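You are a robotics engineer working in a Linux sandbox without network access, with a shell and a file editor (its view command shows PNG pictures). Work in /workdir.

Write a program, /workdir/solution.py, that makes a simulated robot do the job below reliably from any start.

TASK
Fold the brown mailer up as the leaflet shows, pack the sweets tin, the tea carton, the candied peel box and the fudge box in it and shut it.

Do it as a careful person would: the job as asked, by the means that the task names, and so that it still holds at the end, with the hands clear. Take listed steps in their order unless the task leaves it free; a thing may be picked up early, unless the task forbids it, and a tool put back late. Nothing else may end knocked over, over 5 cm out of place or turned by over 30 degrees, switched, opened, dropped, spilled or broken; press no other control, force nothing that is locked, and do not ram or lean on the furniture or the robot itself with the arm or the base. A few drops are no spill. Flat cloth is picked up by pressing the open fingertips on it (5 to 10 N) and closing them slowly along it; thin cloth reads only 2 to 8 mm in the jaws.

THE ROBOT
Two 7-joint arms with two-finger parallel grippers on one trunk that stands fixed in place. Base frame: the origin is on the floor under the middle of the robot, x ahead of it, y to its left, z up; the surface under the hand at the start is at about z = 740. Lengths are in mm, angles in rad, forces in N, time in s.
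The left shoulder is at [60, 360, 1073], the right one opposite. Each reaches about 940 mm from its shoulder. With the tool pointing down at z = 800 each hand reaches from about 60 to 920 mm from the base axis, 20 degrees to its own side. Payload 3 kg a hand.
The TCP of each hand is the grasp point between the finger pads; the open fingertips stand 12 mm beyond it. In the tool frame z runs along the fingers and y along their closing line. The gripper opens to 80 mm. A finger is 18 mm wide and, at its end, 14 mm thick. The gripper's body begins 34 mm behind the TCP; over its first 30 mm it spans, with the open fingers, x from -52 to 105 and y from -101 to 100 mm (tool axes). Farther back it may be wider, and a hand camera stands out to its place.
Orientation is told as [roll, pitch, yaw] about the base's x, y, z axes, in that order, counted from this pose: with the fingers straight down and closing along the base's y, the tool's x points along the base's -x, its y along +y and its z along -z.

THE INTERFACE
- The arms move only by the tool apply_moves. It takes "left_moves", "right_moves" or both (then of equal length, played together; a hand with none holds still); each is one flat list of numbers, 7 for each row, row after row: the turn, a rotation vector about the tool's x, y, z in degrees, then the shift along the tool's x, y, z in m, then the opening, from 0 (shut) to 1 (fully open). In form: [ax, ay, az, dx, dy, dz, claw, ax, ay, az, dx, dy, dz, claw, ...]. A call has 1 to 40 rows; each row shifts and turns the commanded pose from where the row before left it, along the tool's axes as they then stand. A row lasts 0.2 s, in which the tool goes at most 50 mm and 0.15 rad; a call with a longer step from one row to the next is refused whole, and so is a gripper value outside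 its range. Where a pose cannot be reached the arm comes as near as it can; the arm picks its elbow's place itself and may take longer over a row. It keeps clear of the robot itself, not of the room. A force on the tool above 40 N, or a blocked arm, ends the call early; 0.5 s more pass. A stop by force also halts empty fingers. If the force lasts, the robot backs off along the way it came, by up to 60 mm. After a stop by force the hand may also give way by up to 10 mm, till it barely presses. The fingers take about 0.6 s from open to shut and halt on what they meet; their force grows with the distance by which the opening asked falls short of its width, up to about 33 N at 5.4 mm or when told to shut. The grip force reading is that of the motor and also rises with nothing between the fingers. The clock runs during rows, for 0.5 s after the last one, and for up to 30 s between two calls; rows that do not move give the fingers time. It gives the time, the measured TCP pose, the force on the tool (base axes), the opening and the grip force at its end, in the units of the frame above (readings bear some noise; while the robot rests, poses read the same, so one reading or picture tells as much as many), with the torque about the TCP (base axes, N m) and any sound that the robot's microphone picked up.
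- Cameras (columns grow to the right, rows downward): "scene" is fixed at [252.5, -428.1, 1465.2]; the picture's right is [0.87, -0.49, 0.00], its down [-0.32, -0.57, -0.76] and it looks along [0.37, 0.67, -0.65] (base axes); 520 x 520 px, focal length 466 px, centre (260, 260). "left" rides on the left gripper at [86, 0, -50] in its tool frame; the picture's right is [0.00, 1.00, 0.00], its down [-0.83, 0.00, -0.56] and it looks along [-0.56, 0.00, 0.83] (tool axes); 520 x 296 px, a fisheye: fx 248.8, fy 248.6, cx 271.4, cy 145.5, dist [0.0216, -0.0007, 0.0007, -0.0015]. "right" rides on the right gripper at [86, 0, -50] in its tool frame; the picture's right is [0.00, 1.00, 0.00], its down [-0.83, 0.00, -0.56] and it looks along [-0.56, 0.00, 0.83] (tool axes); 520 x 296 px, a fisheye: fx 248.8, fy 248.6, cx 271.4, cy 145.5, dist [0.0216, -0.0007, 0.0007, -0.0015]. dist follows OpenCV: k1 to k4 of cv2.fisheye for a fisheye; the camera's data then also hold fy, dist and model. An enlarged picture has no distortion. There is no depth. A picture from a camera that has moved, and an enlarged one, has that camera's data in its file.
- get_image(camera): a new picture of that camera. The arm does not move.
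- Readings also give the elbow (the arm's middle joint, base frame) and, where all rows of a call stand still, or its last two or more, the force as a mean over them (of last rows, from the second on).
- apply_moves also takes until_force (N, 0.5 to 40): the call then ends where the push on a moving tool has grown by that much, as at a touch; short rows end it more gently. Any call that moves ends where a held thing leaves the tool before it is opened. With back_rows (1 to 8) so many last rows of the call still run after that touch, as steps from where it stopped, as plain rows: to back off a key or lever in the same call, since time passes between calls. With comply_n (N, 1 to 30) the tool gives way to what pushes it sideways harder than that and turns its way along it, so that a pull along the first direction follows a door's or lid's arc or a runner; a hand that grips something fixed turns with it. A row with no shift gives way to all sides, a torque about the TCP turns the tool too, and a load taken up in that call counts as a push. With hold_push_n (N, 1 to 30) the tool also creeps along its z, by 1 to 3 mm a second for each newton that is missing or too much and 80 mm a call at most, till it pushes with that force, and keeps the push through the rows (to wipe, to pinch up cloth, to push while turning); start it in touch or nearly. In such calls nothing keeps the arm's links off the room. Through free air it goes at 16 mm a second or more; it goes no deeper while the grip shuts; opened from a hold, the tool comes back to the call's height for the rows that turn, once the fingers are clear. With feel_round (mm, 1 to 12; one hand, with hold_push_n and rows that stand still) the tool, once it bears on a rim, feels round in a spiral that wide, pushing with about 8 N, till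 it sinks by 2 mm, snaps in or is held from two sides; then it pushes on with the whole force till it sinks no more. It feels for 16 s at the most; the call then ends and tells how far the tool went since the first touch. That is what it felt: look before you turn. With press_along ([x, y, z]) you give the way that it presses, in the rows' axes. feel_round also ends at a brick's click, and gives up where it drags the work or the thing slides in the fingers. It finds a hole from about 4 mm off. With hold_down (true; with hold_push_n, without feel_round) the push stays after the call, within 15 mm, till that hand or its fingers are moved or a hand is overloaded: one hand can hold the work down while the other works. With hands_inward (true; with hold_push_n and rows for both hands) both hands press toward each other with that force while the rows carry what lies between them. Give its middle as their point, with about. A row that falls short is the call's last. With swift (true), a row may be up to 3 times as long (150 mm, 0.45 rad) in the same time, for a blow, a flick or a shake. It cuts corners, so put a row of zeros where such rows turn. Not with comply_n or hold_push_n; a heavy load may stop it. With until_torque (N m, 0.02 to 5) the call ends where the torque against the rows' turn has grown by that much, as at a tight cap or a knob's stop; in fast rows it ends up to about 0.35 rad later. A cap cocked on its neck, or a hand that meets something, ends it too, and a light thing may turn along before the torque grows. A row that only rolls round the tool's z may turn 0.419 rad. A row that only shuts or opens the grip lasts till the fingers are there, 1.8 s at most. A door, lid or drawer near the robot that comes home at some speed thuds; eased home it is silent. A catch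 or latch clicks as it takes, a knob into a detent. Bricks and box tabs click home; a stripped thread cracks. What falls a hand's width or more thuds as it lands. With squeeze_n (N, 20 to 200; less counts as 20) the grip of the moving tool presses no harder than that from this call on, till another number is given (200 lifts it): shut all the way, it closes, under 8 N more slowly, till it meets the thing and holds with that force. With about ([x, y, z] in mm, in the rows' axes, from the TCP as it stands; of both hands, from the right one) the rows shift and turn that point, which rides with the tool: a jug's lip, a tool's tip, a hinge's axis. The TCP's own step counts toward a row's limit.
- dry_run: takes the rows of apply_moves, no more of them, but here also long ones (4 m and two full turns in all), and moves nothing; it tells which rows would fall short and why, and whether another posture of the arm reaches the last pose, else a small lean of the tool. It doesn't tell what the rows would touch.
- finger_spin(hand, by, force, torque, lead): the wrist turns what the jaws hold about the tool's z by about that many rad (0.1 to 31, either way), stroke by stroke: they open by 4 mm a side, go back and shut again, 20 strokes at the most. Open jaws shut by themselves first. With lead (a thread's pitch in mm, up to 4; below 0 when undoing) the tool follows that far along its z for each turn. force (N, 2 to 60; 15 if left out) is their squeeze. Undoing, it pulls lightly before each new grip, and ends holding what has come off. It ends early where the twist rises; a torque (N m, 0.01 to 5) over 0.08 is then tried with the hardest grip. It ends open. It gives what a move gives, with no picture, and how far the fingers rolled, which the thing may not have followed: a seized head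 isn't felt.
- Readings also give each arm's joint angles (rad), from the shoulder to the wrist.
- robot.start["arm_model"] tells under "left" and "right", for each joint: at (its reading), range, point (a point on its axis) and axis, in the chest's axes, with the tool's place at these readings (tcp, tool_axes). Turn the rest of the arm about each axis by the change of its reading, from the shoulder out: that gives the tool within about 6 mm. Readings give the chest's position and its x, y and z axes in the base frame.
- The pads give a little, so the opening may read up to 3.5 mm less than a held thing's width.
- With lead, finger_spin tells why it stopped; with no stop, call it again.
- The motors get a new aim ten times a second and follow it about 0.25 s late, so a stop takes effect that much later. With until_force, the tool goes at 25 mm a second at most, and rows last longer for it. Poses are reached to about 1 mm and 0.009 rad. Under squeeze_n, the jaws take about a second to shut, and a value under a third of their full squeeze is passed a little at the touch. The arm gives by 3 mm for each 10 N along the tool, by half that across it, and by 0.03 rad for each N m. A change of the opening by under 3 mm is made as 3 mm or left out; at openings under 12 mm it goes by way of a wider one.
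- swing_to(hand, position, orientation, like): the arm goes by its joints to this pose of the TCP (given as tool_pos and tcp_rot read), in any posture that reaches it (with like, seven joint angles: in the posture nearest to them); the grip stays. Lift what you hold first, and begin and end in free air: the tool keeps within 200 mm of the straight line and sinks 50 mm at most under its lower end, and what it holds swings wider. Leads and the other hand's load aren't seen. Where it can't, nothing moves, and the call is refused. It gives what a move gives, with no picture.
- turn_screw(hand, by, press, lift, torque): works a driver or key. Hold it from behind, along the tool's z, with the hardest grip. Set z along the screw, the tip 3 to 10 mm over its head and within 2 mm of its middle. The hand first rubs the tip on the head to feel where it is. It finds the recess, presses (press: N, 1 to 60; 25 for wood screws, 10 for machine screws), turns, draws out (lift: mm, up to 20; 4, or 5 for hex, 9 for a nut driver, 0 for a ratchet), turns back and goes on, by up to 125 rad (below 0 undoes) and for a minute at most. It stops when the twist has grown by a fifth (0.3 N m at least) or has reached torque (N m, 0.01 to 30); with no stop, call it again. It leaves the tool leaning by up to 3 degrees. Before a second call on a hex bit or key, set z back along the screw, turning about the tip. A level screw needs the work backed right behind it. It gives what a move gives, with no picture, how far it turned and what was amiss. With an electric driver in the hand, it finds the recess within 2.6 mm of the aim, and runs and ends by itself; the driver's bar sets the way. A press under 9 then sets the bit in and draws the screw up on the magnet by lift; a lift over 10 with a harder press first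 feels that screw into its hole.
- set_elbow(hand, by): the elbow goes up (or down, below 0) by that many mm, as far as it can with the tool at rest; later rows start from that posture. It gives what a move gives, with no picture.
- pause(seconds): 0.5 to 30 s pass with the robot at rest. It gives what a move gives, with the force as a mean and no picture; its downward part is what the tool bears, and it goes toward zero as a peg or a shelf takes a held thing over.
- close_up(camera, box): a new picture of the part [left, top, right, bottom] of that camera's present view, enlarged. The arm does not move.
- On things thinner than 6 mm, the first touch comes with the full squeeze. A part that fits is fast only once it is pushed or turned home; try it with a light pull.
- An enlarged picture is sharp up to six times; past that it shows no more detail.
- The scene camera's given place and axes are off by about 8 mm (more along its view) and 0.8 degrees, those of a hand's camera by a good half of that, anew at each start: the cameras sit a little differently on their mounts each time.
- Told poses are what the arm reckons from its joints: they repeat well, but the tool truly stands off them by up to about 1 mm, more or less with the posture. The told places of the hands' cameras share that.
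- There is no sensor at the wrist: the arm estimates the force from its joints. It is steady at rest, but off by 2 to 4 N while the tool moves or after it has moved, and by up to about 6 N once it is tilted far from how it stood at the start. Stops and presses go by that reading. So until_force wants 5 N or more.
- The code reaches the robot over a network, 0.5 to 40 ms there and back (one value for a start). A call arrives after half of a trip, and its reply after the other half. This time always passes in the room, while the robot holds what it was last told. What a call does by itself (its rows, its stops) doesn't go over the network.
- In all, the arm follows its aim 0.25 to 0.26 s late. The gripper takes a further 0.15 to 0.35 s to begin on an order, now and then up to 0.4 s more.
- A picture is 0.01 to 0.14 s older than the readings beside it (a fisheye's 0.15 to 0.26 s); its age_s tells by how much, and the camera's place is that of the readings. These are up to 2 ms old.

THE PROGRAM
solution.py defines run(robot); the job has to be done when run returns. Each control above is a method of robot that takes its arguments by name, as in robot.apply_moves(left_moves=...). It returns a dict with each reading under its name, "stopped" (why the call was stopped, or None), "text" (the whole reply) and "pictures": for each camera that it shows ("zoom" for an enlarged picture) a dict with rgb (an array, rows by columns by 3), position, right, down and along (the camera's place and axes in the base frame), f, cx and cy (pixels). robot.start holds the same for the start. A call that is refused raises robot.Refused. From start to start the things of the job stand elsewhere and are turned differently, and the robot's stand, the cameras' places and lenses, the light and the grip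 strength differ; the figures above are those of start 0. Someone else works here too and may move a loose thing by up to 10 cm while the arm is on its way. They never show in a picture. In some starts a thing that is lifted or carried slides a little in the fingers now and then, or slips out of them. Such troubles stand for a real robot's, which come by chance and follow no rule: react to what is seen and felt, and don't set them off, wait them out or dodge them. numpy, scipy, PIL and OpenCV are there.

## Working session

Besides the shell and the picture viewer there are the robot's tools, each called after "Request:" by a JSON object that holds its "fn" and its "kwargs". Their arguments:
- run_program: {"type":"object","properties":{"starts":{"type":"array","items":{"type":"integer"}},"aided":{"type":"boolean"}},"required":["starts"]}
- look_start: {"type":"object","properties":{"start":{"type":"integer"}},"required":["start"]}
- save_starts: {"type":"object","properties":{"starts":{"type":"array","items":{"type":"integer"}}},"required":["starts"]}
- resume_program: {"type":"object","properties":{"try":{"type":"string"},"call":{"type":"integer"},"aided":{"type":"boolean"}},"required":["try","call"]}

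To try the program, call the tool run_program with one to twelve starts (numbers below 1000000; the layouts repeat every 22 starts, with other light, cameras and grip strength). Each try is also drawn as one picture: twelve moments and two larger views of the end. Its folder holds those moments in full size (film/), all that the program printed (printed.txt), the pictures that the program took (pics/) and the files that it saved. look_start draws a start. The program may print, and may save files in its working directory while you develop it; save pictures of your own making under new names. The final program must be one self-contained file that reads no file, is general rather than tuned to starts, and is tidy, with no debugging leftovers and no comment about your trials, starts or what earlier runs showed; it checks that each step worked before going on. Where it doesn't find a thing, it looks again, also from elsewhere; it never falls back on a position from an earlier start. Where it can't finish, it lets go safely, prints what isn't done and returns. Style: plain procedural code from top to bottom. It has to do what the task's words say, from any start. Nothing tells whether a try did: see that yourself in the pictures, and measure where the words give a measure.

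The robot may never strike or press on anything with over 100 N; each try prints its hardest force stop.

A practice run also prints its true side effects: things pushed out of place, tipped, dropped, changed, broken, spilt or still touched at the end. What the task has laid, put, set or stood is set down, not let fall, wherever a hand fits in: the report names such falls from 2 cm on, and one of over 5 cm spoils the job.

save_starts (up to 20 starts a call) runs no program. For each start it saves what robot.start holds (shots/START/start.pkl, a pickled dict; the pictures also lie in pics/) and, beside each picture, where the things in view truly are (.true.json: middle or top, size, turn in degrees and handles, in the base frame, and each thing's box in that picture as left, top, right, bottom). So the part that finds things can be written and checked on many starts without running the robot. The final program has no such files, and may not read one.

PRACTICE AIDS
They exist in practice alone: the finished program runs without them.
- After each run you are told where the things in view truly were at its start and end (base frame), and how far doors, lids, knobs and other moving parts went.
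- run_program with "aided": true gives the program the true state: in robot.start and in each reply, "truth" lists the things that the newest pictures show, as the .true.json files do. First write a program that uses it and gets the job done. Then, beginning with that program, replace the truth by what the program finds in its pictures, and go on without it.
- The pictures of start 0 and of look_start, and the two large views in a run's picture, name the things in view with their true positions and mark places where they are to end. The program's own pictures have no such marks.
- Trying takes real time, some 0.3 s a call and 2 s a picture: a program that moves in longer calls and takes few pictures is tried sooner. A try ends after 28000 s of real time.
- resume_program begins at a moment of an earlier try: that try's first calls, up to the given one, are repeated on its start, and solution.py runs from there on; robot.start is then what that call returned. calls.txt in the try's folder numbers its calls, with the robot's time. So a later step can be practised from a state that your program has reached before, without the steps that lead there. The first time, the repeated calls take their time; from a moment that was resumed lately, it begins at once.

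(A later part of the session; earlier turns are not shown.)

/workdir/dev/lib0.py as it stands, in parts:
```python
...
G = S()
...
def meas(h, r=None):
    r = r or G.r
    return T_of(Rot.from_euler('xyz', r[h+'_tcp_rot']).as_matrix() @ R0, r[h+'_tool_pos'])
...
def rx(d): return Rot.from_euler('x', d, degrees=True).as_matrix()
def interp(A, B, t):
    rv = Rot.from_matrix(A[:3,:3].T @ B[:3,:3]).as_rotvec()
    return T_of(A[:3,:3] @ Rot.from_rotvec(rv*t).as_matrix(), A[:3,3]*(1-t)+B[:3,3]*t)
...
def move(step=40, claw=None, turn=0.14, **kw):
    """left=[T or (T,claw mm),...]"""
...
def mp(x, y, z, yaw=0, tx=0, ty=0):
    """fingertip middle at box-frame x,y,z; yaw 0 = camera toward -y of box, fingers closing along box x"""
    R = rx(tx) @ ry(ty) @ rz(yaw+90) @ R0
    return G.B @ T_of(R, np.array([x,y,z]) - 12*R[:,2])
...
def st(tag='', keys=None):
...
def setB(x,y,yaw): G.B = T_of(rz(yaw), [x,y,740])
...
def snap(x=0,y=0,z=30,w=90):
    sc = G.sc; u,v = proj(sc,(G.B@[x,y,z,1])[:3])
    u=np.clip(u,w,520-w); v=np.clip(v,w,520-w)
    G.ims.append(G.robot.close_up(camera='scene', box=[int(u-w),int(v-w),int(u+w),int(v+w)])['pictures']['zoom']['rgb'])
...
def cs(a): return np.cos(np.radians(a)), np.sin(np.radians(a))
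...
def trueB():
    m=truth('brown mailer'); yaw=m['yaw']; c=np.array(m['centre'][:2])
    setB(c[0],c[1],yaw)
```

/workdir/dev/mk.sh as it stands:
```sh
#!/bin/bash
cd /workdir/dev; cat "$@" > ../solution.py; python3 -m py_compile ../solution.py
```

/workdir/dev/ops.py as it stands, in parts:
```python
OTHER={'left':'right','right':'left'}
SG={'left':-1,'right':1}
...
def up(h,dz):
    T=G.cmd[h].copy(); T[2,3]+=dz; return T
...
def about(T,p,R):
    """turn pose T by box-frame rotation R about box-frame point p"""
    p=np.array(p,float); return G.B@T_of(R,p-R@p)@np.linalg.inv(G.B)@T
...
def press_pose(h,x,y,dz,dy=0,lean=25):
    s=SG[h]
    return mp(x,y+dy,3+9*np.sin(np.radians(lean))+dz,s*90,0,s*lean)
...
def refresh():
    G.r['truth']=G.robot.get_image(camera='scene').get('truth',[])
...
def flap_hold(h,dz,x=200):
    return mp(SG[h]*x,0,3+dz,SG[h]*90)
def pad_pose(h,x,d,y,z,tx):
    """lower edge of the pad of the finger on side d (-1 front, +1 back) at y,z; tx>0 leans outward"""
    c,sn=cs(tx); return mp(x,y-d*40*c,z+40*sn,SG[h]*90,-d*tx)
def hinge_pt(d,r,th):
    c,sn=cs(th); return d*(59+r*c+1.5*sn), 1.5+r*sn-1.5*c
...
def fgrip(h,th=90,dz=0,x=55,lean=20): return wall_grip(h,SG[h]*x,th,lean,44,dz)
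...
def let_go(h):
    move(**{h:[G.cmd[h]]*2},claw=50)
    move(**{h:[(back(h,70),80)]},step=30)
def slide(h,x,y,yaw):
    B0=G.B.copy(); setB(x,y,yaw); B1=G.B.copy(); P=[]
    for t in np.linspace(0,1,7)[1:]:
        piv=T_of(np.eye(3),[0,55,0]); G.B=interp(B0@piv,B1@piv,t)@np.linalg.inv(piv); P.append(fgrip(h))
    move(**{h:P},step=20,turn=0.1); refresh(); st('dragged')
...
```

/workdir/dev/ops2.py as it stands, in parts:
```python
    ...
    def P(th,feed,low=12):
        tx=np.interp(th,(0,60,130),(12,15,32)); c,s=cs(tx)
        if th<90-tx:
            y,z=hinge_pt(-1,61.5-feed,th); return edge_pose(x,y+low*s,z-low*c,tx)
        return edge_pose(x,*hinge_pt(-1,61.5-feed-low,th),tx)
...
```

Request:
{"fn": "run_program", "kwargs": {"starts": [4], "aided": true}}

```text
start 4: the program ran to its end; ended at 65 s after 38 calls; force stops 0; side effects: gift box front is still touched; gift box flap is still touched; picture: runs/048_start4/film.png
truly, at the start (base frame, mm): brown mailer middle [512.0, 138.0, 741.0], turned -94.0 degrees; sweets tin middle [727.0, 327.0, 750.0], turned 27.0 degrees; brown mailer inside top [516.0, 138.0, 743.0], turned -94.0 degrees; tea carton middle [656.0, 502.0, 750.0], turned -172.0 degrees; candied peel box middle [506.0, 443.0, 749.0], turned -76.0 degrees; fudge box middle [786.0, 435.0, 750.0], turned 158.0 degrees; brown mailer right outer wall middle [504.0, 13.0, 741.0], turned to -0.0 degrees (shut 90.0, open 0.0); brown mailer right wall top middle [502.0, -21.0, 741.0], turned to 0.0 degrees (shut 90.0, open 0.0); brown mailer right inner wall middle [500.0, -56.0, 741.0], turned to 0.0 degrees (shut 90.0, open 0.0); brown mailer right back ear middle [594.0, 16.0, 741.0], turned to 0.0 degrees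 (shut 90.0, open 0.0); brown mailer right front ear middle [416.0, 28.0, 741.0], turned to -0.0 degrees (shut 90.0, open 0.0); brown mailer back wall middle [603.0, 132.0, 741.0], turned to -0.0 degrees (shut 90.0, open 0.0); holder side middle [521.0, -185.0, 766.0], turned -90.0 degrees; holder side middle [567.0, -185.0, 766.0], turned -90.0 degrees; holder side middle [475.0, -185.0, 766.0], turned -90.0 degrees; brown mailer right lid wing middle [685.0, 22.0, 741.0], turned to 0.0 degrees (shut 90.0, open 0.0)
truly, at the end (base frame, mm): brown mailer middle [527.0, 136.0, 752.0], turned -90.0 degrees; sweets tin middle [727.0, 327.0, 750.0], turned 27.0 degrees; brown mailer inside top [531.0, 136.0, 754.0], turned -90.0 degrees; tea carton middle [656.0, 502.0, 750.0], turned -172.0 degrees; candied peel box middle [506.0, 443.0, 749.0], turned -76.0 degrees; fudge box middle [786.0, 435.0, 750.0], turned 158.0 degrees; brown mailer tuck flap middle [645.0, 137.0, 958.0], turned to 3.0 degrees (shut 90.0, open 0.0); brown mailer front wall middle [469.0, 136.0, 773.0], turned to 99.8 degrees (shut 90.0, open 0.0); brown mailer right front ear middle [469.0, 20.0, 772.0], turned to -0.8 degrees (shut 90.0, open 0.0); brown mailer lid middle [624.0, 137.0, 875.0], turned to 8.5 degrees (shut 90.0, open 0.0); brown mailer right outer wall middle [527.0, 11.0, 752.0], turned to 0.5 degrees (shut 90.0, open 0.0); brown mailer right wall top middle [527.0, -24.0, 752.0], turned to 0.0 degrees (shut 90.0, open 0.0); brown mailer left lid wing middle [624.0, 242.0, 876.0], turned to 0.5 degrees (shut 90.0, open 0.0); brown mailer right back ear middle [597.0, 20.0, 789.0], turned to 0.8 degrees (shut 90.0, open 0.0); brown mailer back wall middle [598.0, 137.0, 791.0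], turned to 57.0 degrees (shut 90.0, open 0.0); brown mailer right inner wall middle [528.0, -58.0, 752.0], turned to 0.0 degrees (shut 90.0, open 0.0)
truly, parts that move: brown mailer right outer wall turns from 90 (shut) to 0 (open) degrees: -0 at the start, -0 to 0.6 on the way, 0.5 at the end; brown mailer right wall top turns from 90 (shut) to 0 (open) degrees: 0 at the start, 0 to 0 on the way, 0 at the end; brown mailer right inner wall turns from 90 (shut) to 0 (open) degrees: 0 at the start, 0 to 0 on the way, 0 at the end; brown mailer right back ear turns from 90 (shut) to 0 (open) degrees: 0 at the start, 0 to 0.8 on the way, 0.8 at the end; brown mailer right front ear turns from 90 (shut) to 0 (open) degrees: -0 at the start, -6.3 to -0 on the way, -0.8 at the end; brown mailer back wall turns from 90 (shut) to 0 (open) degrees: -0 at the start, -0.1 to 57.8 on the way, 57 at the end; brown mailer right lid wing turns from 90 (shut) to 0 (open) degrees: 0 at the start, 0 to 0 on the way, 0 at the end; brown mailer left inner wall turns from 90 (shut) to 0 (open) degrees: 0 at the start, 0 to 0 on the way, -0 at the end
[hold] t=11.0 |l [-25.9  19.    6. ] F[-2 -4 14] o80.0/0 |r [  38.  -133.2  -14.8] F[ 1 -1  1] o0.0/19  M[-0.  0.  1.] -94/0
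[15] t=14.1 |l [-25.6  21.1   6.2] F[-1  2 12] o80.0/0 |r [  38.5 -123.    -0.5] F[ 1 -6 -3] o0.0/19 fw=11 bw=1 M[-0.2  3.   2. ] -93/1
[45] t=16.4 |l [-25.9  22.8   6.1] F[-2  6 10] o80.0/0 |r [  38.  -108.8   26.8] F[ 2 -7 -2] o0.0/20 fw=39 M[-0.3  4.   2. ] -93/0
[90] t=18.5 |l [-25.7  22.3   5.9] F[-1  5  9] o80.0/0 |r [ 37.8 -70.1  47.5] F[-1 -5  0] o0.0/20 fw=83 M[-0.3  4.   1. ] -93/0
[top] t=21.0 |l [-25.7  22.2   5.9] F[-1  5  9] o80.0/0 |r [ 36.7 -28.1  30.1] F[ 1 -3  6] o0.0/19 fw=137 rfe=-4 lfe=-4 M[-0.3  4.   1. ] -93/0
[rel] t=27.4 |l [-25.7  21.7   5.8] F[-1  4 11] o80.0/0 |r [ 37.7 -80.9  46.5] F[ 1  0 -1] o0.0/19 fw=79 rfe=-1 lfe=-1 M[-0.3  4.   1. ] -93/0
[up] t=29.5 |l [-25.8  19.8 107. ] F[-1  0  1] o80.0/0 |r [ 38.  -81.  115.9] F[ 0  0 -1] o0.0/20 fw=79 rfe=-1 lfe=-1 M[-0.2  3.   1. ] -93/0
[grip] t=37.4 |l [-150.3   90.1  150.4] F[0 0 0] o80.0/0 |r [ 55.  -58.9  45.7] F[2 0 1] o2.9/25 fw=90 rfe=-1 row=1 rbe=1 lfe=-1 M[1.  0.1 2. ] -93/0
[dragged] t=39.1 |l [-145.4   84.9  150.4] F[0 0 0] o80.0/0 |r [ 54.9 -58.8  45.6] F[ 0 -2  0] o2.9/25 fw=90 rfe=-1 row=1 rbe=1 lfe=-1 M[1. 0. 2.] -90/0
[press] t=42.1 |l [-55.2 136.    5.3] F[0 2 8] o80.0/0 |r [ 53.7 -58.4  45.7] F[ 0 -2  0] o2.9/26 fw=90 rfe=-1 row=1 M[0. 1. 2.] -90/0
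[raised] t=45.1 |l [-55.  136.3   5.6] F[ 2  0 10] o80.0/0 |r [ 55.2  22.4 136.5] F[ 0 -3  0] o2.9/25 fw=70 rfe=-1 llw=0 l=1 bw=55 row=1 M[ 1. 28. 52.] -90/56
[lowered] t=51.5 |l [-55.5 136.    5.3] F[1 0 8] o80.0/0 |r [ 54.5 -57.9  46.3] F[-2  1  1] o2.9/25 fw=89 rfe=-1 llw=0 row=1 low=1 M[0. 1. 2.] -90/0
[free] t=54.2 |l [-61.4 120.3 133.2] F[ 1  0 -1] o80.0/0 |r [ 54.6 -58.6  45.9] F[-3  0  0] o2.9/25 fw=90 rfe=-1 row=0 llw=0 l=-1 bw=8 rbe=1 M[0. 0. 2.] -90/0
[behind] t=56.5 |l [-21.  263.6  19.7] F[0 1 0] o80.0/0 |r [ 54.7 -58.5  46. ] F[-2 -1  0] o2.9/25 fw=90 rfe=-1 l=-2 row=0 llw=0 rbe=1 M[0. 0. 2.] -90/0
[th20] t=58.6 |l [-21.  239.8  68.5] F[0 3 0] o80.0/0 |r [ 55.3 -59.8  45.7] F[ 0 -3 -2] o2.9/25 fw=91 rfe=-1 l=1 row=0 llw=0 rbe=1 M[ 1. -2.  2.] -90/0
[th45] t=61.7 |l [-20.2 185.  153.3] F[0 3 1] o80.0/0 |r [ 55.1 -59.2  45.7] F[-1 -2 -3] o2.9/25 tf=2 fw=91 rfe=-1 l=8 row=0 llw=0 rbe=1 M[ 0. -1.  2.] -90/0
[th75] t=65.2 |l [-20.2  81.2 213.9] F[ 0  2 -1] o80.0/0 |r [ 55.2 -58.9  46.1] F[-2 -1 -1] o2.9/25 tf=3 fw=99 rfe=-1 l=9 row=0 llw=0 rbe=1 bw=58 M[ 1. -1. 11.] -90/9
```

View /workdir/runs/048_start4/sheet.png

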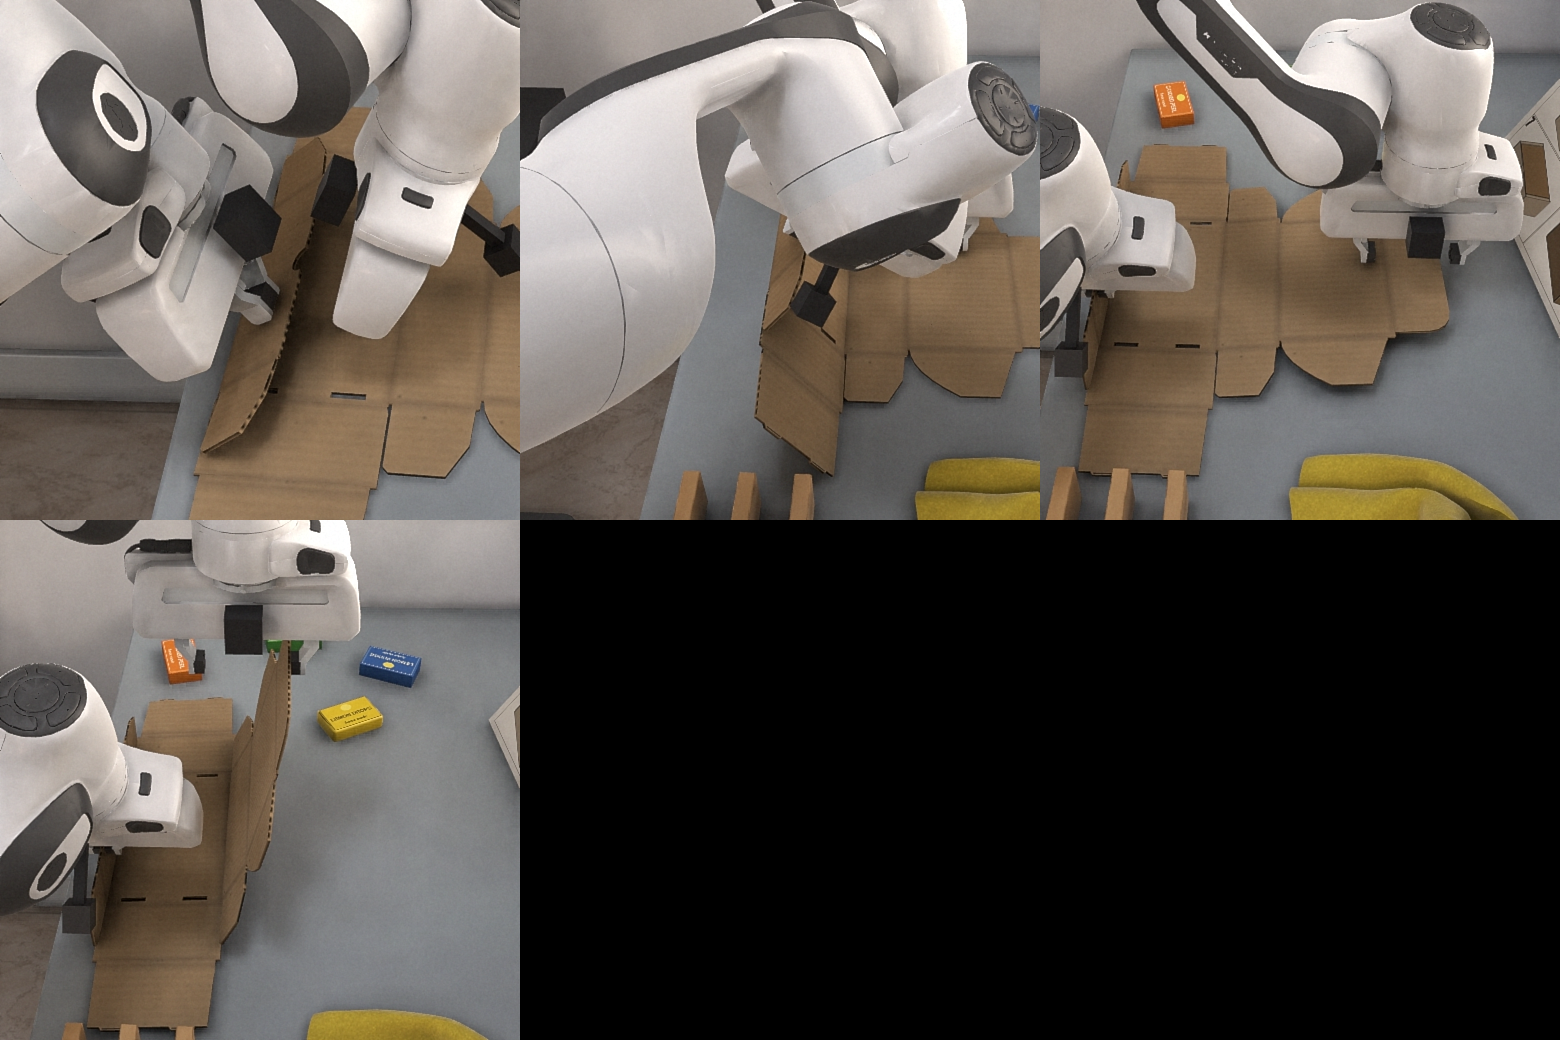

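```bash
cd /workdir; cat runs/048_start4/calls.txt | cut -c1-110
```

```text
1 1.9 s apply_moves
2 5.7 s apply_moves
3 8.4 s apply_moves
4 9.5 s apply_moves
5 11.0 s apply_moves
6 14.1 s apply_moves
7 16.4 s apply_moves
8 18.5 s apply_moves
9 21.0 s apply_moves
10 21.0 s close_up
11 25.5 s pause
12 27.4 s apply_moves
13 29.5 s apply_moves
14 29.5 s get_image
15 32.4 s apply_moves
16 35.7 s apply_moves
17 37.4 s apply_moves
18 39.1 s apply_moves
19 39.1 s get_image
20 40.8 s apply_moves
21 42.1 s apply_moves
22 45.1 s apply_moves
23 45.1 s get_image
24 45.1 s close_up
25 48.6 s pause
26 51.5 s apply_moves
27 54.2 s apply_moves
28 54.2 s get_image
29 56.5 s apply_moves
30 56.5 s get_image
31 56.5 s close_up
32 58.6 s apply_moves
33 58.6 s get_image
34 61.7 s apply_moves
35 61.7 s get_image
36 65.2 s apply_moves
37 65.2 s get_image
38 65.3 s close_up
```

```bash
cd /workdir; cat >> dev/ops2.py <<'E'
def back_wall(h='left',x=-20,top=151):
    H=OTHER[h]; P=lambda y,z,tx=0: pad_pose(h,x,1,y,z,tx)
    move(**{h:[P(290,150),P(305,100),P(303,20)]},claw=80,step=45); refresh(); st('behind')
    def A(th):
        y,z=hinge_pt(1,233,th); return P(y,z-12)
    for ths in ((8,15,20),(25,30,37,45),(55,65,75)):
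        move(**{h:[A(t) for t in ths]},step=12); refresh(); st(f'th{ths[-1]}')
    C=lambda th: P(*hinge_pt(1,215,th),0)
    move(**{h:[C(t) for t in np.linspace(90,130,5)]},step=25); refresh(); st('130')
    move(**{h:[C(t) for t in np.linspace(140,top,2)]},step=15); refresh(); st('top'); snap(0,0,50,130)
    G.r=G.robot.pause(seconds=4)
    move(**{h:[C(t) for t in np.linspace(top-10,70,7)]},step=30); st('rel')
    move(**{h:up(h,60)},step=30); refresh(); st('up'); snap(0,0,50,130)
E
cat > dev/f2.py <<'E'
def main(robot):
    setB(528,138,-90); h='right'; H='left'
    hold=lambda dz,dy=0: press_pose(H,SG[H]*55,137,dz,dy,18)
    G.cmd={'left':hold(-5,-2),'right':fgrip('right',90)}; G.claw={'left':1,'right':0}
    let_go('right')
    move(right=[flap_hold('right',110),flap_hold('right',5)],step=35)
    move(right=flap_hold('right',-5),step=3); st('hold2')
    move(**{H:[hold(3),press_pose(H,-60,120,50,0,18),press_pose(H,-60,120,130,0,5)]},step=15); refresh(); st('free')
    back_wall()
E
sh dev/mk.sh lib0.py ops.py ops2.py f2.py
```

```text
(no output)
```

Request:
{"fn": "resume_program", "kwargs": {"try": "048_start4", "call": 26, "aided": true}}

```text
start 4: the program ran to its end; ended at 83 s after 25 calls; force stops 0; side effects: gift box right inner is still touched; picture: runs/049_start4/film.png
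truly, at the start (base frame, mm): brown mailer middle [512.0, 138.0, 741.0], turned -94.0 degrees; sweets tin middle [727.0, 327.0, 750.0], turned 27.0 degrees; brown mailer inside top [516.0, 138.0, 743.0], turned -94.0 degrees; tea carton middle [656.0, 502.0, 750.0], turned -172.0 degrees; candied peel box middle [506.0, 443.0, 749.0], turned -76.0 degrees; fudge box middle [786.0, 435.0, 750.0], turned 158.0 degrees; brown mailer right outer wall middle [504.0, 13.0, 741.0], turned to -0.0 degrees (shut 90.0, open 0.0); brown mailer right wall top middle [502.0, -21.0, 741.0], turned to 0.0 degrees (shut 90.0, open 0.0); brown mailer right inner wall middle [500.0, -56.0, 741.0], turned to 0.0 degrees (shut 90.0, open 0.0); brown mailer right back ear middle [594.0, 16.0, 741.0], turned to 0.0 degrees (shut 90.0, open 0.0); brown mailer right front ear middle [416.0, 28.0, 741.0], turned to -0.0 degrees (shut 90.0, open 0.0); brown mailer back wall middle [603.0, 132.0, 741.0], turned to -0.0 degrees (shut 90.0, open 0.0); holder side middle [521.0, -185.0, 766.0], turned -90.0 degrees; holder side middle [567.0, -185.0, 766.0], turned -90.0 degrees; holder side middle [475.0, -185.0, 766.0], turned -90.0 degrees; brown mailer right lid wing middle [685.0, 22.0, 741.0], turned to 0.0 degrees (shut 90.0, open 0.0)
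truly, at the end (base frame, mm): brown mailer middle [525.0, 137.0, 742.0], turned -89.0 degrees; sweets tin middle [727.0, 327.0, 750.0], turned 27.0 degrees; brown mailer inside top [529.0, 137.0, 743.0], turned -89.0 degrees; tea carton middle [656.0, 502.0, 750.0], turned -172.0 degrees; candied peel box middle [506.0, 443.0, 749.0], turned -76.0 degrees; fudge box middle [786.0, 435.0, 750.0], turned 158.0 degrees; brown mailer right inner wall middle [529.0, -57.0, 741.0], turned to 0.3 degrees (shut 90.0, open 0.0); brown mailer right wall top middle [528.0, -23.0, 741.0], turned to -0.2 degrees (shut 90.0, open 0.0); brown mailer tuck flap middle [609.0, 139.0, 944.0], turned to 1.5 degrees (shut 90.0, open 0.0); brown mailer right outer wall middle [528.0, 12.0, 742.0], turned to -0.0 degrees (shut 90.0, open 0.0); brown mailer right front ear middle [462.0, 20.0, 771.0], turned to -0.8 degrees (shut 90.0, open 0.0); brown mailer right back ear middle [595.0, 23.0, 770.0], turned to 0.2 degrees (shut 90.0, open 0.0); holder side middle [521.0, -185.0, 766.0], turned -90.0 degrees; holder side middle [567.0, -185.0, 766.0], turned -90.0 degrees; holder side middle [475.0, -185.0, 766.0], turned -90.0 degrees; brown mailer lid middle [605.0, 139.0, 859.0], turned to 13.6 degrees (shut 90.0, open 0.0)
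truly, parts that move: brown mailer right outer wall turns from 90 (shut) to 0 (open) degrees: -0 at the start, -1.3 to 0.6 on the way, -0 at the end; brown mailer right wall top turns from 90 (shut) to 0 (open) degrees: 0 at the start, -0.3 to 0.3 on the way, -0.2 at the end; brown mailer right inner wall turns from 90 (shut) to 0 (open) degrees: 0 at the start, 0 to 0.7 on the way, 0.3 at the end; brown mailer right back ear turns from 90 (shut) to 0 (open) degrees: 0 at the start, 0 to 0.8 on the way, 0.2 at the end; brown mailer right front ear turns from 90 (shut) to 0 (open) degrees: -0 at the start, -6.3 to -0 on the way, -0.8 at the end; brown mailer back wall turns from 90 (shut) to 0 (open) degrees: -0 at the start, -0.1 to 55.4 on the way, -0 at the end; brown mailer right lid wing turns from 90 (shut) to 0 (open) degrees: 0 at the start, 0 to 0 on the way, 0 at the end; brown mailer left inner wall turns from 90 (shut) to 0 (open) degrees: 0 at the start, 0 to 0 on the way, -0 at the end
[hold2] t=57.6 |l [-54.6 136.2   5. ] F[1 1 8] o80.0/0 |r [201.3   0.8   3.2] F[ 2 -4 13] o80.0/0 llw=0 rfe=-1 rbe=1 M[1. 1. 1.] -90/0
[free] t=60.3 |l [-60.7 120.5 134.1] F[1 0 0] o80.0/0 |r [201.3   0.9   3.2] F[ 1 -4 13] o80.0/0 rfe=-1 rbe=1 llw=0 M[1. 1. 2.] -90/0
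[behind] t=62.5 |l [-20.1 263.2  20. ] F[0 2 0] o80.0/0 |r [201.3   0.9   3.2] F[ 2 -4 14] o80.0/0 l=-1 rfe=-1 llw=0 rbe=1 M[1. 1. 2.] -90/0
[th20] t=64.4 |l [-20.9 240.7  70.3] F[-2  6  1] o80.0/0 |r [201.    0.8   3.2] F[ 2 -5 14] o80.0/0 l=1 rfe=-1 llw=0 rbe=1 M[ 1. -1.  1.] -89/0
[th45] t=67.0 |l [-19.7 186.1 154.4] F[0 4 3] o80.0/0 |r [200.5   0.7   3.1] F[ 1 -4 12] o80.0/0 tf=3 l=9 rfe=-1 rbe=1 llw=0 M[ 1. -3.  1.] -89/0
[th75] t=69.9 |l [-19.1  81.6 213.9] F[1 3 3] o80.0/0 |r [200.5   0.7   3.1] F[ 1 -4 13] o80.0/0 riw=1 tf=6 row=-1 rfe=-1 rbe=1 l=27 M[ 1. -3.  2.] -89/0
[130] t=72.6 |l [ -19.5 -117.6  166.6] F[-1  3  1] o80.0/0 |r [200.4   0.8   3.1] F[ 1 -4 13] o80.0/0 tf=4 rbe=1 rfe=-1 M[ 1. -3.  2.] -89/0
[top] t=74.3 |l [ -20.4 -168.4  106.3] F[-1  1  1] o80.0/0 |r [200.4   0.8   3.1] F[ 1 -4 14] o80.0/0 tf=3 rfe=-1 fw=79 M[ 1. -3.  2.] -89/0
[rel] t=82.1 |l [-19.8  94.4 201.9] F[0 0 1] o80.0/0 |r [200.4   0.9   3.1] F[ 1 -5 14] o80.0/0 tf=2 l=14 rfe=-1 llw=0 M[ 1. -3.  2.] -89/0
[up] t=83.0 |r [200.4   0.9   3.1] F[ 1 -4 13] o80.0/0 tf=2 rfe=-1 l=14 M[ 1. -3.  2.] -89/0
```

```bash
cd /workdir; cat >> dev/ops2.py <<'E'
def back_wall(h='left',x=-30,top=141):
    def P(y,z,tx=0):
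        c,s=cs(tx); return mp(x,y+9*c,z-9*s,0,-tx)
    move(**{h:[P(285,120),P(302,80),P(302,4)]},claw=0,step=45); refresh(); st('behind')
    def A(th):
        y,z=hinge_pt(1,232,th); return P(y,max(4,z-np.interp(th,(8,15,35,60),(20,20,12,16))),np.interp(th,(10,40),(0,8)))
    for ths in ((5,10,15,20),(25,30,37,45),(55,65,75)):
        move(**{h:[A(t) for t in ths]},step=12); refresh(); st(f'th{ths[-1]}')
    C=lambda r,th,tx: P(*hinge_pt(1,r,th),tx)
    move(**{h:[C(217,90,8),C(217,105,10),C(215,118,20),C(200,128,28)]},step=25); refresh(); st('128'); snap(0,0,50,130)
    move(**{h:[C(140,133,28),C(85,136,28)]},step=20); refresh(); st('slid')
    move(**{h:[C(85,top,25)]},step=5); refresh(); st('top'); snap(0,0,50,130)
    G.r=G.robot.pause(seconds=4)
    move(**{h:[C(140,132,28),C(200,128,28),C(215,118,20),C(217,105,10),C(217,90,8),C(220,72,8)]},step=30); st('rel')
    move(**{h:up(h,60)},step=30); refresh(); st('up'); snap(0,0,50,130)
def refresh():
    G.r['truth']=G.robot.get_image(camera='scene').get('truth',[])
E
cat > dev/f2.py <<'E'
def main(robot):
    setB(528,138,-90); h='right'; H='left'
    G.cmd={'left':meas('left'),'right':fgrip('right',90)}; G.claw={'left':1,'right':0}
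    slide('right',500,138,-90); trueB(); top=58
    hold=lambda dz,dy=0: press_pose(H,SG[H]*55,137,dz,dy,18)
    move(**{H:[hold(100),hold(5)]},claw=80,step=40)
    move(**{H:[hold(-5,-2)]},step=3); st('press')
    f=lambda th: about(fgrip(h,np.interp(th,(0,40,60),(90,70,68))),[0,59,1.5],rx(-th))
    move(**{h:[f(t) for t in np.linspace(10,top,6)]},step=15); st('raised')
    G.r=G.robot.pause(seconds=3)
    move(**{h:[f(t) for t in np.linspace(top-10,0,6)]},step=15); st('lowered')
    let_go('right')
    move(right=[flap_hold('right',110),flap_hold('right',5)],step=35)
    move(right=flap_hold('right',-5),step=3); st('hold2')
    move(**{H:[hold(3),press_pose(H,-60,120,50,0,18),press_pose(H,-60,120,130,0,5)]},step=15); refresh(); st('free')
    back_wall()
E
sh dev/mk.sh lib0.py ops.py ops2.py f2.py
```

```text
(no output)
```

Request:
{"fn": "resume_program", "kwargs": {"try": "048_start4", "call": 19, "aided": true}}

```text
start 4: the program ran to its end; ended at 87 s after 34 calls; force stops 0; side effects: gift box right inner is still touched; picture: runs/050_start4/film.png
truly, at the start (base frame, mm): brown mailer middle [512.0, 138.0, 741.0], turned -94.0 degrees; sweets tin middle [727.0, 327.0, 750.0], turned 27.0 degrees; brown mailer inside top [516.0, 138.0, 743.0], turned -94.0 degrees; tea carton middle [656.0, 502.0, 750.0], turned -172.0 degrees; candied peel box middle [506.0, 443.0, 749.0], turned -76.0 degrees; fudge box middle [786.0, 435.0, 750.0], turned 158.0 degrees; brown mailer right outer wall middle [504.0, 13.0, 741.0], turned to -0.0 degrees (shut 90.0, open 0.0); brown mailer right wall top middle [502.0, -21.0, 741.0], turned to 0.0 degrees (shut 90.0, open 0.0); brown mailer right inner wall middle [500.0, -56.0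, 741.0], turned to 0.0 degrees (shut 90.0, open 0.0); brown mailer right back ear middle [594.0, 16.0, 741.0], turned to 0.0 degrees (shut 90.0, open 0.0); brown mailer right front ear middle [416.0, 28.0, 741.0], turned to -0.0 degrees (shut 90.0, open 0.0); brown mailer back wall middle [603.0, 132.0, 741.0], turned to -0.0 degrees (shut 90.0, open 0.0); holder side middle [521.0, -185.0, 766.0], turned -90.0 degrees; holder side middle [567.0, -185.0, 766.0], turned -90.0 degrees; holder side middle [475.0, -185.0, 766.0], turned -90.0 degrees; brown mailer right lid wing middle [685.0, 22.0, 741.0], turned to 0.0 degrees (shut 90.0, open 0.0)
truly, at the end (base frame, mm): brown mailer middle [498.0, 137.0, 742.0], turned -89.0 degrees; sweets tin middle [727.0, 327.0, 750.0], turned 27.0 degrees; brown mailer inside top [502.0, 137.0, 743.0], turned -89.0 degrees; tea carton middle [656.0, 502.0, 750.0], turned -172.0 degrees; candied peel box middle [506.0, 443.0, 749.0], turned -76.0 degrees; fudge box middle [786.0, 435.0, 750.0], turned 158.0 degrees; brown mailer right inner wall middle [502.0, -57.0, 741.0], turned to 0.2 degrees (shut 90.0, open 0.0); brown mailer right wall top middle [501.0, -23.0, 741.0], turned to -0.1 degrees (shut 90.0, open 0.0); brown mailer right outer wall middle [500.0, 12.0, 742.0], turned to -0.1 degrees (shut 90.0, open 0.0); brown mailer tuck flap middle [601.0, 139.0, 943.0], turned to 0.8 degrees (shut 90.0, open 0.0); brown mailer right front ear middle [435.0, 20.0, 771.0], turned to -0.8 degrees (shut 90.0, open 0.0); brown mailer right back ear middle [567.0, 22.0, 771.0], turned to -1.1 degrees (shut 90.0, open 0.0); holder side middle [521.0, -185.0, 766.0], turned -90.0 degrees; holder side middle [475.0, -185.0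, 766.0], turned -90.0 degrees; holder side middle [567.0, -185.0, 766.0], turned -90.0 degrees; brown mailer right lid wing middle [585.0, 34.0, 860.0], turned to 0.0 degrees (shut 90.0, open 0.0)
truly, parts that move: brown mailer right outer wall turns from 90 (shut) to 0 (open) degrees: -0 at the start, -0.2 to 0.6 on the way, -0.1 at the end; brown mailer right wall top turns from 90 (shut) to 0 (open) degrees: 0 at the start, -0.3 to 0 on the way, -0.1 at the end; brown mailer right inner wall turns from 90 (shut) to 0 (open) degrees: 0 at the start, -0.1 to 0.4 on the way, 0.2 at the end; brown mailer right back ear turns from 90 (shut) to 0 (open) degrees: 0 at the start, -4.6 to 0.8 on the way, -1.1 at the end; brown mailer right front ear turns from 90 (shut) to 0 (open) degrees: -0 at the start, -6.3 to -0 on the way, -0.8 at the end; brown mailer back wall turns from 90 (shut) to 0 (open) degrees: -0 at the start, -0.1 to 137.6 on the way, 137.6 at the end; brown mailer right lid wing turns from 90 (shut) to 0 (open) degrees: 0 at the start, 0 to 0 on the way, 0 at the end; brown mailer left inner wall turns from 90 (shut) to 0 (open) degrees: 0 at the start, 0 to 0 on the way, -0 at the end
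[dragged] t=40.8 |l [-145.4  113.   150.1] F[0 0 0] o80.0/0 |r [ 55.1 -58.2  45.8] F[1 0 2] o2.9/25 fw=90 rfe=-1 row=1 rbe=1 lfe=-1 M[1. 1. 2.] -90/0
[press] t=43.8 |l [-56.5 136.    5. ] F[ 1 -1 10] o80.0/0 |r [ 54.  -59.6  45.9] F[-1  0 -1] o2.9/25 fw=90 rfe=-1 row=1 M[-0.  0.  2.] -90/0
[raised] t=46.7 |l [-56.  136.3   5.3] F[ 2  0 12] o80.0/0 |r [ 55.4  21.9 137.1] F[ 1 -5  0] o2.9/25 fw=70 rfe=-1 llw=0 l=1 bw=56 row=1 M[ 1. 27. 52.] -90/57
[lowered] t=53.1 |l [-56.5 136.3   5. ] F[ 2  0 10] o80.0/0 |r [ 54.8 -58.4  46. ] F[0 1 1] o2.9/24 fw=90 rfe=-1 llw=0 row=0 low=1 M[-0.  0.  1.] -90/0
[hold2] t=59.1 |l [-56.6 136.3   5. ] F[ 1  1 10] o80.0/0 |r [200.5   0.5   3.2] F[ 3 -4 14] o80.0/0 llw=0 rfe=-1 rbe=1 M[-0.  0.  2.] -90/0
[free] t=61.9 |l [-60.8 120.4 133.7] F[ 0  1 -1] o80.0/0 |r [200.5   0.5   3.2] F[ 3 -5 15] o80.0/0 rfe=-1 rbe=1 llw=0 M[-0.  0.  2.] -90/0
[behind] t=65.5 |l [-31.5 310.7   3. ] F[-1  0  0] o0.0/20 |r [200.5   0.6   3.2] F[ 2 -4 14] o80.0/0 rfe=-1 rbe=1 l=-0 M[-0.  0.  2.] -90/0
[th20] t=67.4 |l [-30.7 286.6  60.2] F[0 2 0] o0.0/20 |r [200.3   0.4   3.2] F[ 2 -4 14] o80.0/0 rfe=-1 rbe=1 l=2 M[-0. -1.  1.] -89/0
[th45] t=69.9 |l [-30.5 232.7 149.6] F[0 3 2] o0.0/20 |r [200.1   0.5   3.2] F[ 1 -3 14] o80.0/0 tf=2 rfe=-1 rbe=1 l=8 M[-0. -2.  2.] -89/0
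[th75] t=72.8 |l [-29.8 128.8 207.4] F[-1  2 -1] o0.0/20 |r [200.    0.6   3.2] F[ 1 -3 14] o80.0/0 tf=4 rfe=-1 rbe=1 l=12 llw=0 M[-0. -2.  2.] -89/0
[128] t=75.4 |l [-29.9 -55.2 156. ] F[0 0 2] o0.0/19 |r [200.    0.6   3.2] F[ 1 -4 14] o80.0/0 tf=2 l=8 rbe=1 rfe=-1 llw=0 M[-0. -2.  2.] -89/0
[slid] t=77.3 |l [-30.9   7.2  57.5] F[ 0 -1  4] o0.0/19 |r [200.    0.7   3.2] F[ 1 -4 15] o79.7/0 l=4 bw=134 llw=0 fw=79 rfe=-1 M[-0. -2.  1.] -89/0
[top] t=78.2 |l [-31.1   3.1  53.6] F[-1  2  5] o0.0/20 |r [199.9   0.7   3.2] F[ 1 -3 14] o80.0/0 l=6 bw=137 fw=79 llw=0 rbe=-2 lbe=-2 rfe=-1 M[-0. -2.  1.] -89/0
[rel] t=86.0 |l [-29.8 138.  208.6] F[-1  1  0] o0.0/20 |r [199.6   0.8   3.2] F[ 2 -4 16] o79.7/0 tf=1 rfe=-1 rbe=-1 l=1 M[-0. -3.  2.] -89/0
[up] t=86.9 |r [199.6   0.8   3.2] F[ 1 -2 14] o79.7/0 tf=1 rfe=-1 rbe=-1 M[-0. -3.  2.] -89/0
```

```bash
cd /workdir; cat > dev/geo.py <<'E'
import numpy as np
from scipy.spatial.transform import Rotation as Rot
R0=np.diag([-1.,1,-1])
def rot(ax,d): return Rot.from_euler(ax,d,degrees=True).as_matrix()
def cs(a): return np.cos(np.radians(a)), np.sin(np.radians(a))
def hinge(p,ax,d):
    R=Rot.from_rotvec(np.array(ax,float)*np.radians(d)).as_matrix(); p=np.array([p[0],p[1],1.5]); T=np.eye(4); T[:3,:3]=R; T[:3,3]=p-R@p; return T
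POLY={'base':[(-93,-59),(93,-59),(93,59),(-93,59)],
 'fw':[(-90,-59),(90,-59),(90,-120.5),(-90,-120.5)],'bw':[(-90,59),(90,59),(90,122),(-90,122)],
 'fe':[(90,-61.5),(140,-61.5),(143.5,-65),(143.5,-103),(118,-116.5),(90,-118.5)],
 'be':[(90,61.5),(140,61.5),(143.5,65),(143.5,104),(118,117.5),(90,120)],
 'ow':[(93,-60.5),(156,-60.5),(156,60.5),(93,60.5)],'wt':[(156,-58),(163,-58),(163,58),(156,58)],'iw':[(163,-56),(222,-53),(222,53),(163,56)],
 'l':[(-82,122),(82,122),(82,237),(-82,237)],'lw':[(82,124),(93,142),(102,152),(114,162),(135.5,174),(135.5,212),(82,231)],
 'tf':[(-77.5,237),(77.5,237),(77.5,272),(71,288),(55,294),(-55,294),(-71,288),(-77.5,272)]}
import cv2
def samples(poly,d=5):
    P=np.array(poly,float); out=[]
    for a,b in zip(P,np.roll(P,-1,0)):
        n=int(np.linalg.norm(b-a)/2.5)+1; out+=[a+(b-a)*t/n for t in range(n)]
    for x in np.arange(P[:,0].min(),P[:,0].max(),d):
        for y in np.arange(P[:,1].min(),P[:,1].max(),d):
            if cv2.pointPolygonTest(P.astype('f4'),(float(x),float(y)),False)>0: out.append(np.array([x,y]))
    out=np.array(out); return np.c_[out,np.full(len(out),1.5),np.ones(len(out))]
SM={k:samples(v) for k,v in POLY.items()}
def panels(a):
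    g=lambda k:a.get(k,0); T={'base':np.eye(4)}
    T['fw']=hinge((0,-59),(-1,0,0),g('fw')); T['bw']=hinge((0,59),(1,0,0),g('bw'))
    T['l']=T['bw']@hinge((0,122),(1,0,0),g('l')); T['tf']=T['l']@hinge((0,237),(1,0,0),g('tf'))
    out={k:(SM[k]@T[k].T)[:,:3] for k in T}
    for s,n in ((1,'r'),(-1,'l')):
        M=np.diag([s,1,1,1.]); h=lambda x,k:hinge((x,0),(0,-1,0),g(n+k))
        U={'fe':T['fw']@h(90,'fe'),'be':T['bw']@h(90,'be'),'lw':T['l']@h(82,'lw'),'ow':h(93,'ow')}
        U['wt']=U['ow']@h(156,'wt'); U['iw']=U['wt']@h(163,'iw')
        for k in U: out[n+k]=(SM[k]@(M@U[k]).T)[:,:3]
    return out
def boxes(w):
    """name, centre, half size, rotation; frame: x camera, y closing, z up the hand from the tips"""
    B=[]
    for s,n in ((1,'+'),(-1,'-')):
        B+=[('tip'+n,(0,s*(w/2+7),9),(9,7,9)),('fin'+n,(0,s*(w/2+10),22),(9.5,9,5)),('fin'+n,(0,s*(w/2+14),36),(10.5,11,10))]
    B+=[('body',(0,0,58),(23,100,12)),('body',(0,0,83),(27,101,13)),('body',(0,0,109),(31,102,13)),('cam',(89.5,0,76.5),(17.5,18,17.5)),('stalk',(60,0,112),(30,7,18)),('block',(-41.5,0,76),(11.5,17,19)),('wrist',(0,0,205),(42,42,83))]
    return B
def sdist(Q,c,h):
    d=np.abs(Q-c)-h; return np.linalg.norm(np.maximum(d,0),axis=1)+np.minimum(d.max(1),0)
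def local(R,p,P):
    Q=(P-p)@R; Q[:,2]*=-1; return Q
def dists(R,p,w,pts):
    res={}
    for k,P in pts.items():
        Q=local(R,p,P)
        for n,c,h in boxes(w):
            res[n,k]=min(res.get((n,k),1e9),sdist(Q,np.array(c),np.array(h)).min()-1.5)
        U=Q.copy(); U[:,:2]=Q[:,:2]@np.array([[-1,1],[1,1]]).T/2**.5
        res['pilot',k]=sdist(U,np.array([50,0,146]),np.array([38,28,19])).min()-1.5
    return res
def corners(R,p,w,skip=()):
    out=[]
    for n,c,h in boxes(w):
        if n[:3] in skip: continue
        out+=[p+R@((np.array(c)+np.array(h)*[i,j,k])*[1,1,-1]) for i in(1,-1) for j in(1,-1) for k in(1,-1)]
    return np.array(out)
def ori(yaw,tx=0,ty=0,lean=0):
    return rot('x',tx)@rot('y',ty)@rot('z',yaw)@rot('x',lean)@rot('z',90)@R0
E
cat > dev/g1.py <<'E'
import sys; sys.path.insert(0,'dev')
from geo import *
from scipy.optimize import minimize
AL=[-8,0,15,30,45,60,75,90,105,120,135]
ST=[(al,bw,panels({'fw':79,'bw':bw,'rbe':max(al,0)})) for al in AL for bw in ((78,) if al<0 else (78,93) if al<50 else (78,86))]
def pose(v,al,bw=84):
    y0,y1,lean,w,rho0,rho1,z,side=v
    yaw=np.interp(al,(0,135),(y0,y1)); R=ori(yaw,0,0,lean)@rot('x',side)
    rho=np.interp(al,(0,135),(rho0,rho1))
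    T=hinge((0,59),(1,0,0),bw)@hinge((90,0),(0,-1,0),al)
    C=(T@[90+rho,59+z-1.5,0,1])[:3]; n=-T[:3,2]
    d=R[:,1]*np.sign(R[:2,1]@[1,1])
    ext=9*abs(n@R[:,0])+7*abs(n@R[:,1])+max(0,n@R[:,2])*12
    f=C+n*ext; f[2]=z
    return R,f-d*(w/2+7),w,('+' if d@R[:,1]>0 else '-')
def ev(v,show=False):
    worst=[]
    for al,bw,pts in ST:
        R,p,w,s=pose(v,al,bw); D=dists(R,p,w,{k:pts[k] for k in('fw','bw','l','tf','rlw','rbe','rfe')})
        D={k:x for k,x in D.items() if not(k[0] in('tip'+s,'fin'+s) and k[1]=='rbe')}
        C=corners(R,p,w); D['low','floor']=C[:,2].min()-3+5
        D['x','rack']=np.maximum(232-C[:,0],C[:,2]-52).min()
        o=sorted(D,key=D.get); worst.append(D[o[0]])
        if show: print(al,bw,p.round(),[(k,round(D[k])) for k in o[:3]])
    return np.array(worst)
if __name__=='__main__':
    lo=np.array([30,0,5,0,36,34,12,-12]); hi=np.array([90,90,32,80,45,44,34,12])
    for const in (1,0):
        def f(u):
            v=np.clip(lo+u*(hi-lo),lo,hi)
            if const: v[1]=v[0]
            f.v=v; return np.log(np.exp(-ev(v)/2).sum())*2+20*np.abs(u-np.clip(u,0,1)).sum()
        r=minimize(f,(np.array([55,30,25,70,44,40,22,0])-lo)/(hi-lo),method='Nelder-Mead',options=dict(maxfev=220,initial_simplex=None)); f(r.x)
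        print(f.v.round(1)); ev(f.v,True)
E
time python3 dev/g1.py
```

```text
[59.3 59.3 20.8 66.5 44.6 38.5 27.4  2.3]
-8 78 [111.  52.  26.] [(('body', 'rlw'), -2), (('block', 'rlw'), 0), (('block', 'l'), 8)]
0 78 [114.  45.  26.] [(('body', 'rlw'), 3), (('block', 'rlw'), 5), (('x', 'rack'), 6)]
0 93 [114.  37.  26.] [(('block', 'rlw'), -8), (('body', 'rlw'), -6), (('wrist', 'rlw'), -3)]
15 78 [115.  32.  26.] [(('body', 'rfe'), -3), (('body', 'fw'), -3), (('x', 'rack'), 5)]
15 93 [114.  23.  26.] [(('body', 'rfe'), -3), (('body', 'fw'), -3), (('wrist', 'rlw'), 1)]
30 78 [112.  19.  26.] [(('body', 'rfe'), -2), (('body', 'fw'), -2), (('x', 'rack'), 8)]
30 93 [111.   9.  26.] [(('body', 'rfe'), -2), (('body', 'fw'), -1), (('body', 'rlw'), 5)]
45 78 [107.   9.  26.] [(('body', 'rfe'), -2), (('body', 'fw'), -1), (('x', 'rack'), 12)]
45 93 [106.   1.  26.] [(('body', 'rfe'), -2), (('body', 'fw'), 0), (('body', 'rlw'), 5)]
60 78 [100.   1.  26.] [(('body', 'rfe'), -2), (('body', 'fw'), -2), (('fin+', 'fw'), 5)]
60 86 [100.  -4.  26.] [(('body', 'rfe'), -1), (('body', 'fw'), -1), (('fin+', 'fw'), 1)]
75 78 [92. -6. 26.] [(('body', 'fw'), -3), (('body', 'rfe'), -2), (('fin+', 'fw'), -1)]
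75 86 [ 92. -10.  26.] [(('fin+', 'fw'), -4), (('body', 'fw'), -2), (('body', 'rfe'), -1)]
90 78 [ 81. -10.  26.] [(('body', 'fw'), -3), (('fin+', 'fw'), -3), (('body', 'rfe'), -1)]
90 86 [ 81. -14.  26.] [(('fin+', 'fw'), -5), (('body', 'fw'), -3), (('body', 'rfe'), -2)]
105 78 [ 70. -10.  26.] [(('body', 'fw'), -4), (('fin+', 'fw'), -4), (('cam', 'rfe'), 5)]
105 86 [ 70. -15.  26.] [(('fin+', 'fw'), -7), (('body', 'fw'), -3), (('body', 'rlw'), -2)]
120 78 [58. -8. 26.] [(('body', 'fw'), -3), (('fin+', 'fw'), -2), (('cam', 'rfe'), -2)]
120 86 [ 58. -12.  26.] [(('fin+', 'fw'), -5), (('body', 'rlw'), -4), (('body', 'fw'), -4)]
135 78 [49. -4. 26.] [(('cam', 'rfe'), -4), (('body', 'fw'), -4), (('body', 'rlw'), -3)]
135 86 [50. -8. 26.] [(('body', 'rlw'), -7), (('cam', 'rfe'), -4), (('body', 'fw'), -4)]
[62.5 16.7 30.  79.9 42.9 39.7 26.2 -6.6]
-8 78 [111.  42.  31.] [(('x', 'rack'), 2), (('block', 'rlw'), 8), (('body', 'rlw'), 11)]
0 78 [114.  35.  31.] [(('x', 'rack'), 0), (('body', 'rfe'), 9), (('block', 'rlw'), 15)]
0 93 [114.  28.  31.] [(('block', 'rlw'), -3), (('x', 'rack'), 0), (('body', 'rlw'), 8)]
15 78 [111.  24.  31.] [(('x', 'rack'), 5), (('body', 'rfe'), 8), (('body', 'fw'), 12)]
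15 93 [111.  16.  31.] [(('x', 'rack'), 5), (('block', 'rlw'), 6), (('body', 'rfe'), 7)]
30 78 [105.  13.  31.] [(('x', 'rack'), 5), (('body', 'rfe'), 6), (('body', 'fw'), 7)]
30 93 [105.   6.  31.] [(('x', 'rack'), 5), (('body', 'rfe'), 5), (('body', 'fw'), 8)]
45 78 [97.  6. 31.] [(('body', 'fw'), 2), (('body', 'rfe'), 4), (('fin+', 'fw'), 10)]
45 93 [96. -2. 31.] [(('fin+', 'fw'), 2), (('body', 'fw'), 3), (('body', 'rfe'), 4)]
60 78 [87.  1. 31.] [(('body', 'fw'), 2), (('cam', 'rfe'), 3), (('fin+', 'fw'), 7)]
60 86 [87. -3. 31.] [(('body', 'fw'), 1), (('fin+', 'fw'), 3), (('cam', 'rfe'), 5)]
75 78 [76. -2. 31.] [(('cam', 'rfe'), -2), (('body', 'fw'), 1), (('fin+', 'fw'), 6)]
75 86 [75. -6. 31.] [(('cam', 'rfe'), 0), (('body', 'fw'), 1), (('fin+', 'fw'), 2)]
90 78 [63. -3. 31.] [(('cam', 'rfe'), -1), (('body', 'fw'), 2), (('fin+', 'fw'), 8)]
90 86 [63. -7. 31.] [(('body', 'fw'), 1), (('cam', 'rfe'), 3), (('fin+', 'fw'), 4)]
105 78 [50. -0. 31.] [(('cam', 'rfe'), 2), (('body', 'fw'), 2), (('cam', 'fw'), 12)]
105 86 [50. -5. 31.] [(('body', 'fw'), 2), (('cam', 'rfe'), 6), (('fin+', 'fw'), 9)]
120 78 [37.  5. 31.] [(('cam', 'rfe'), 2), (('cam', 'fw'), 3), (('body', 'fw'), 4)]
120 86 [38.  1. 31.] [(('body', 'fw'), 3), (('cam', 'rfe'), 6), (('cam', 'fw'), 7)]
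135 78 [25. 13. 31.] [(('cam', 'fw'), -1), (('cam', 'rfe'), 9), (('body', 'fw'), 11)]
135 86 [26.  9. 31.] [(('cam', 'fw'), 3), (('body', 'fw'), 8), (('cam', 'rfe'), 12)]
real	0m47.592s
user	0m46.457s
sys	0m0.140s
```

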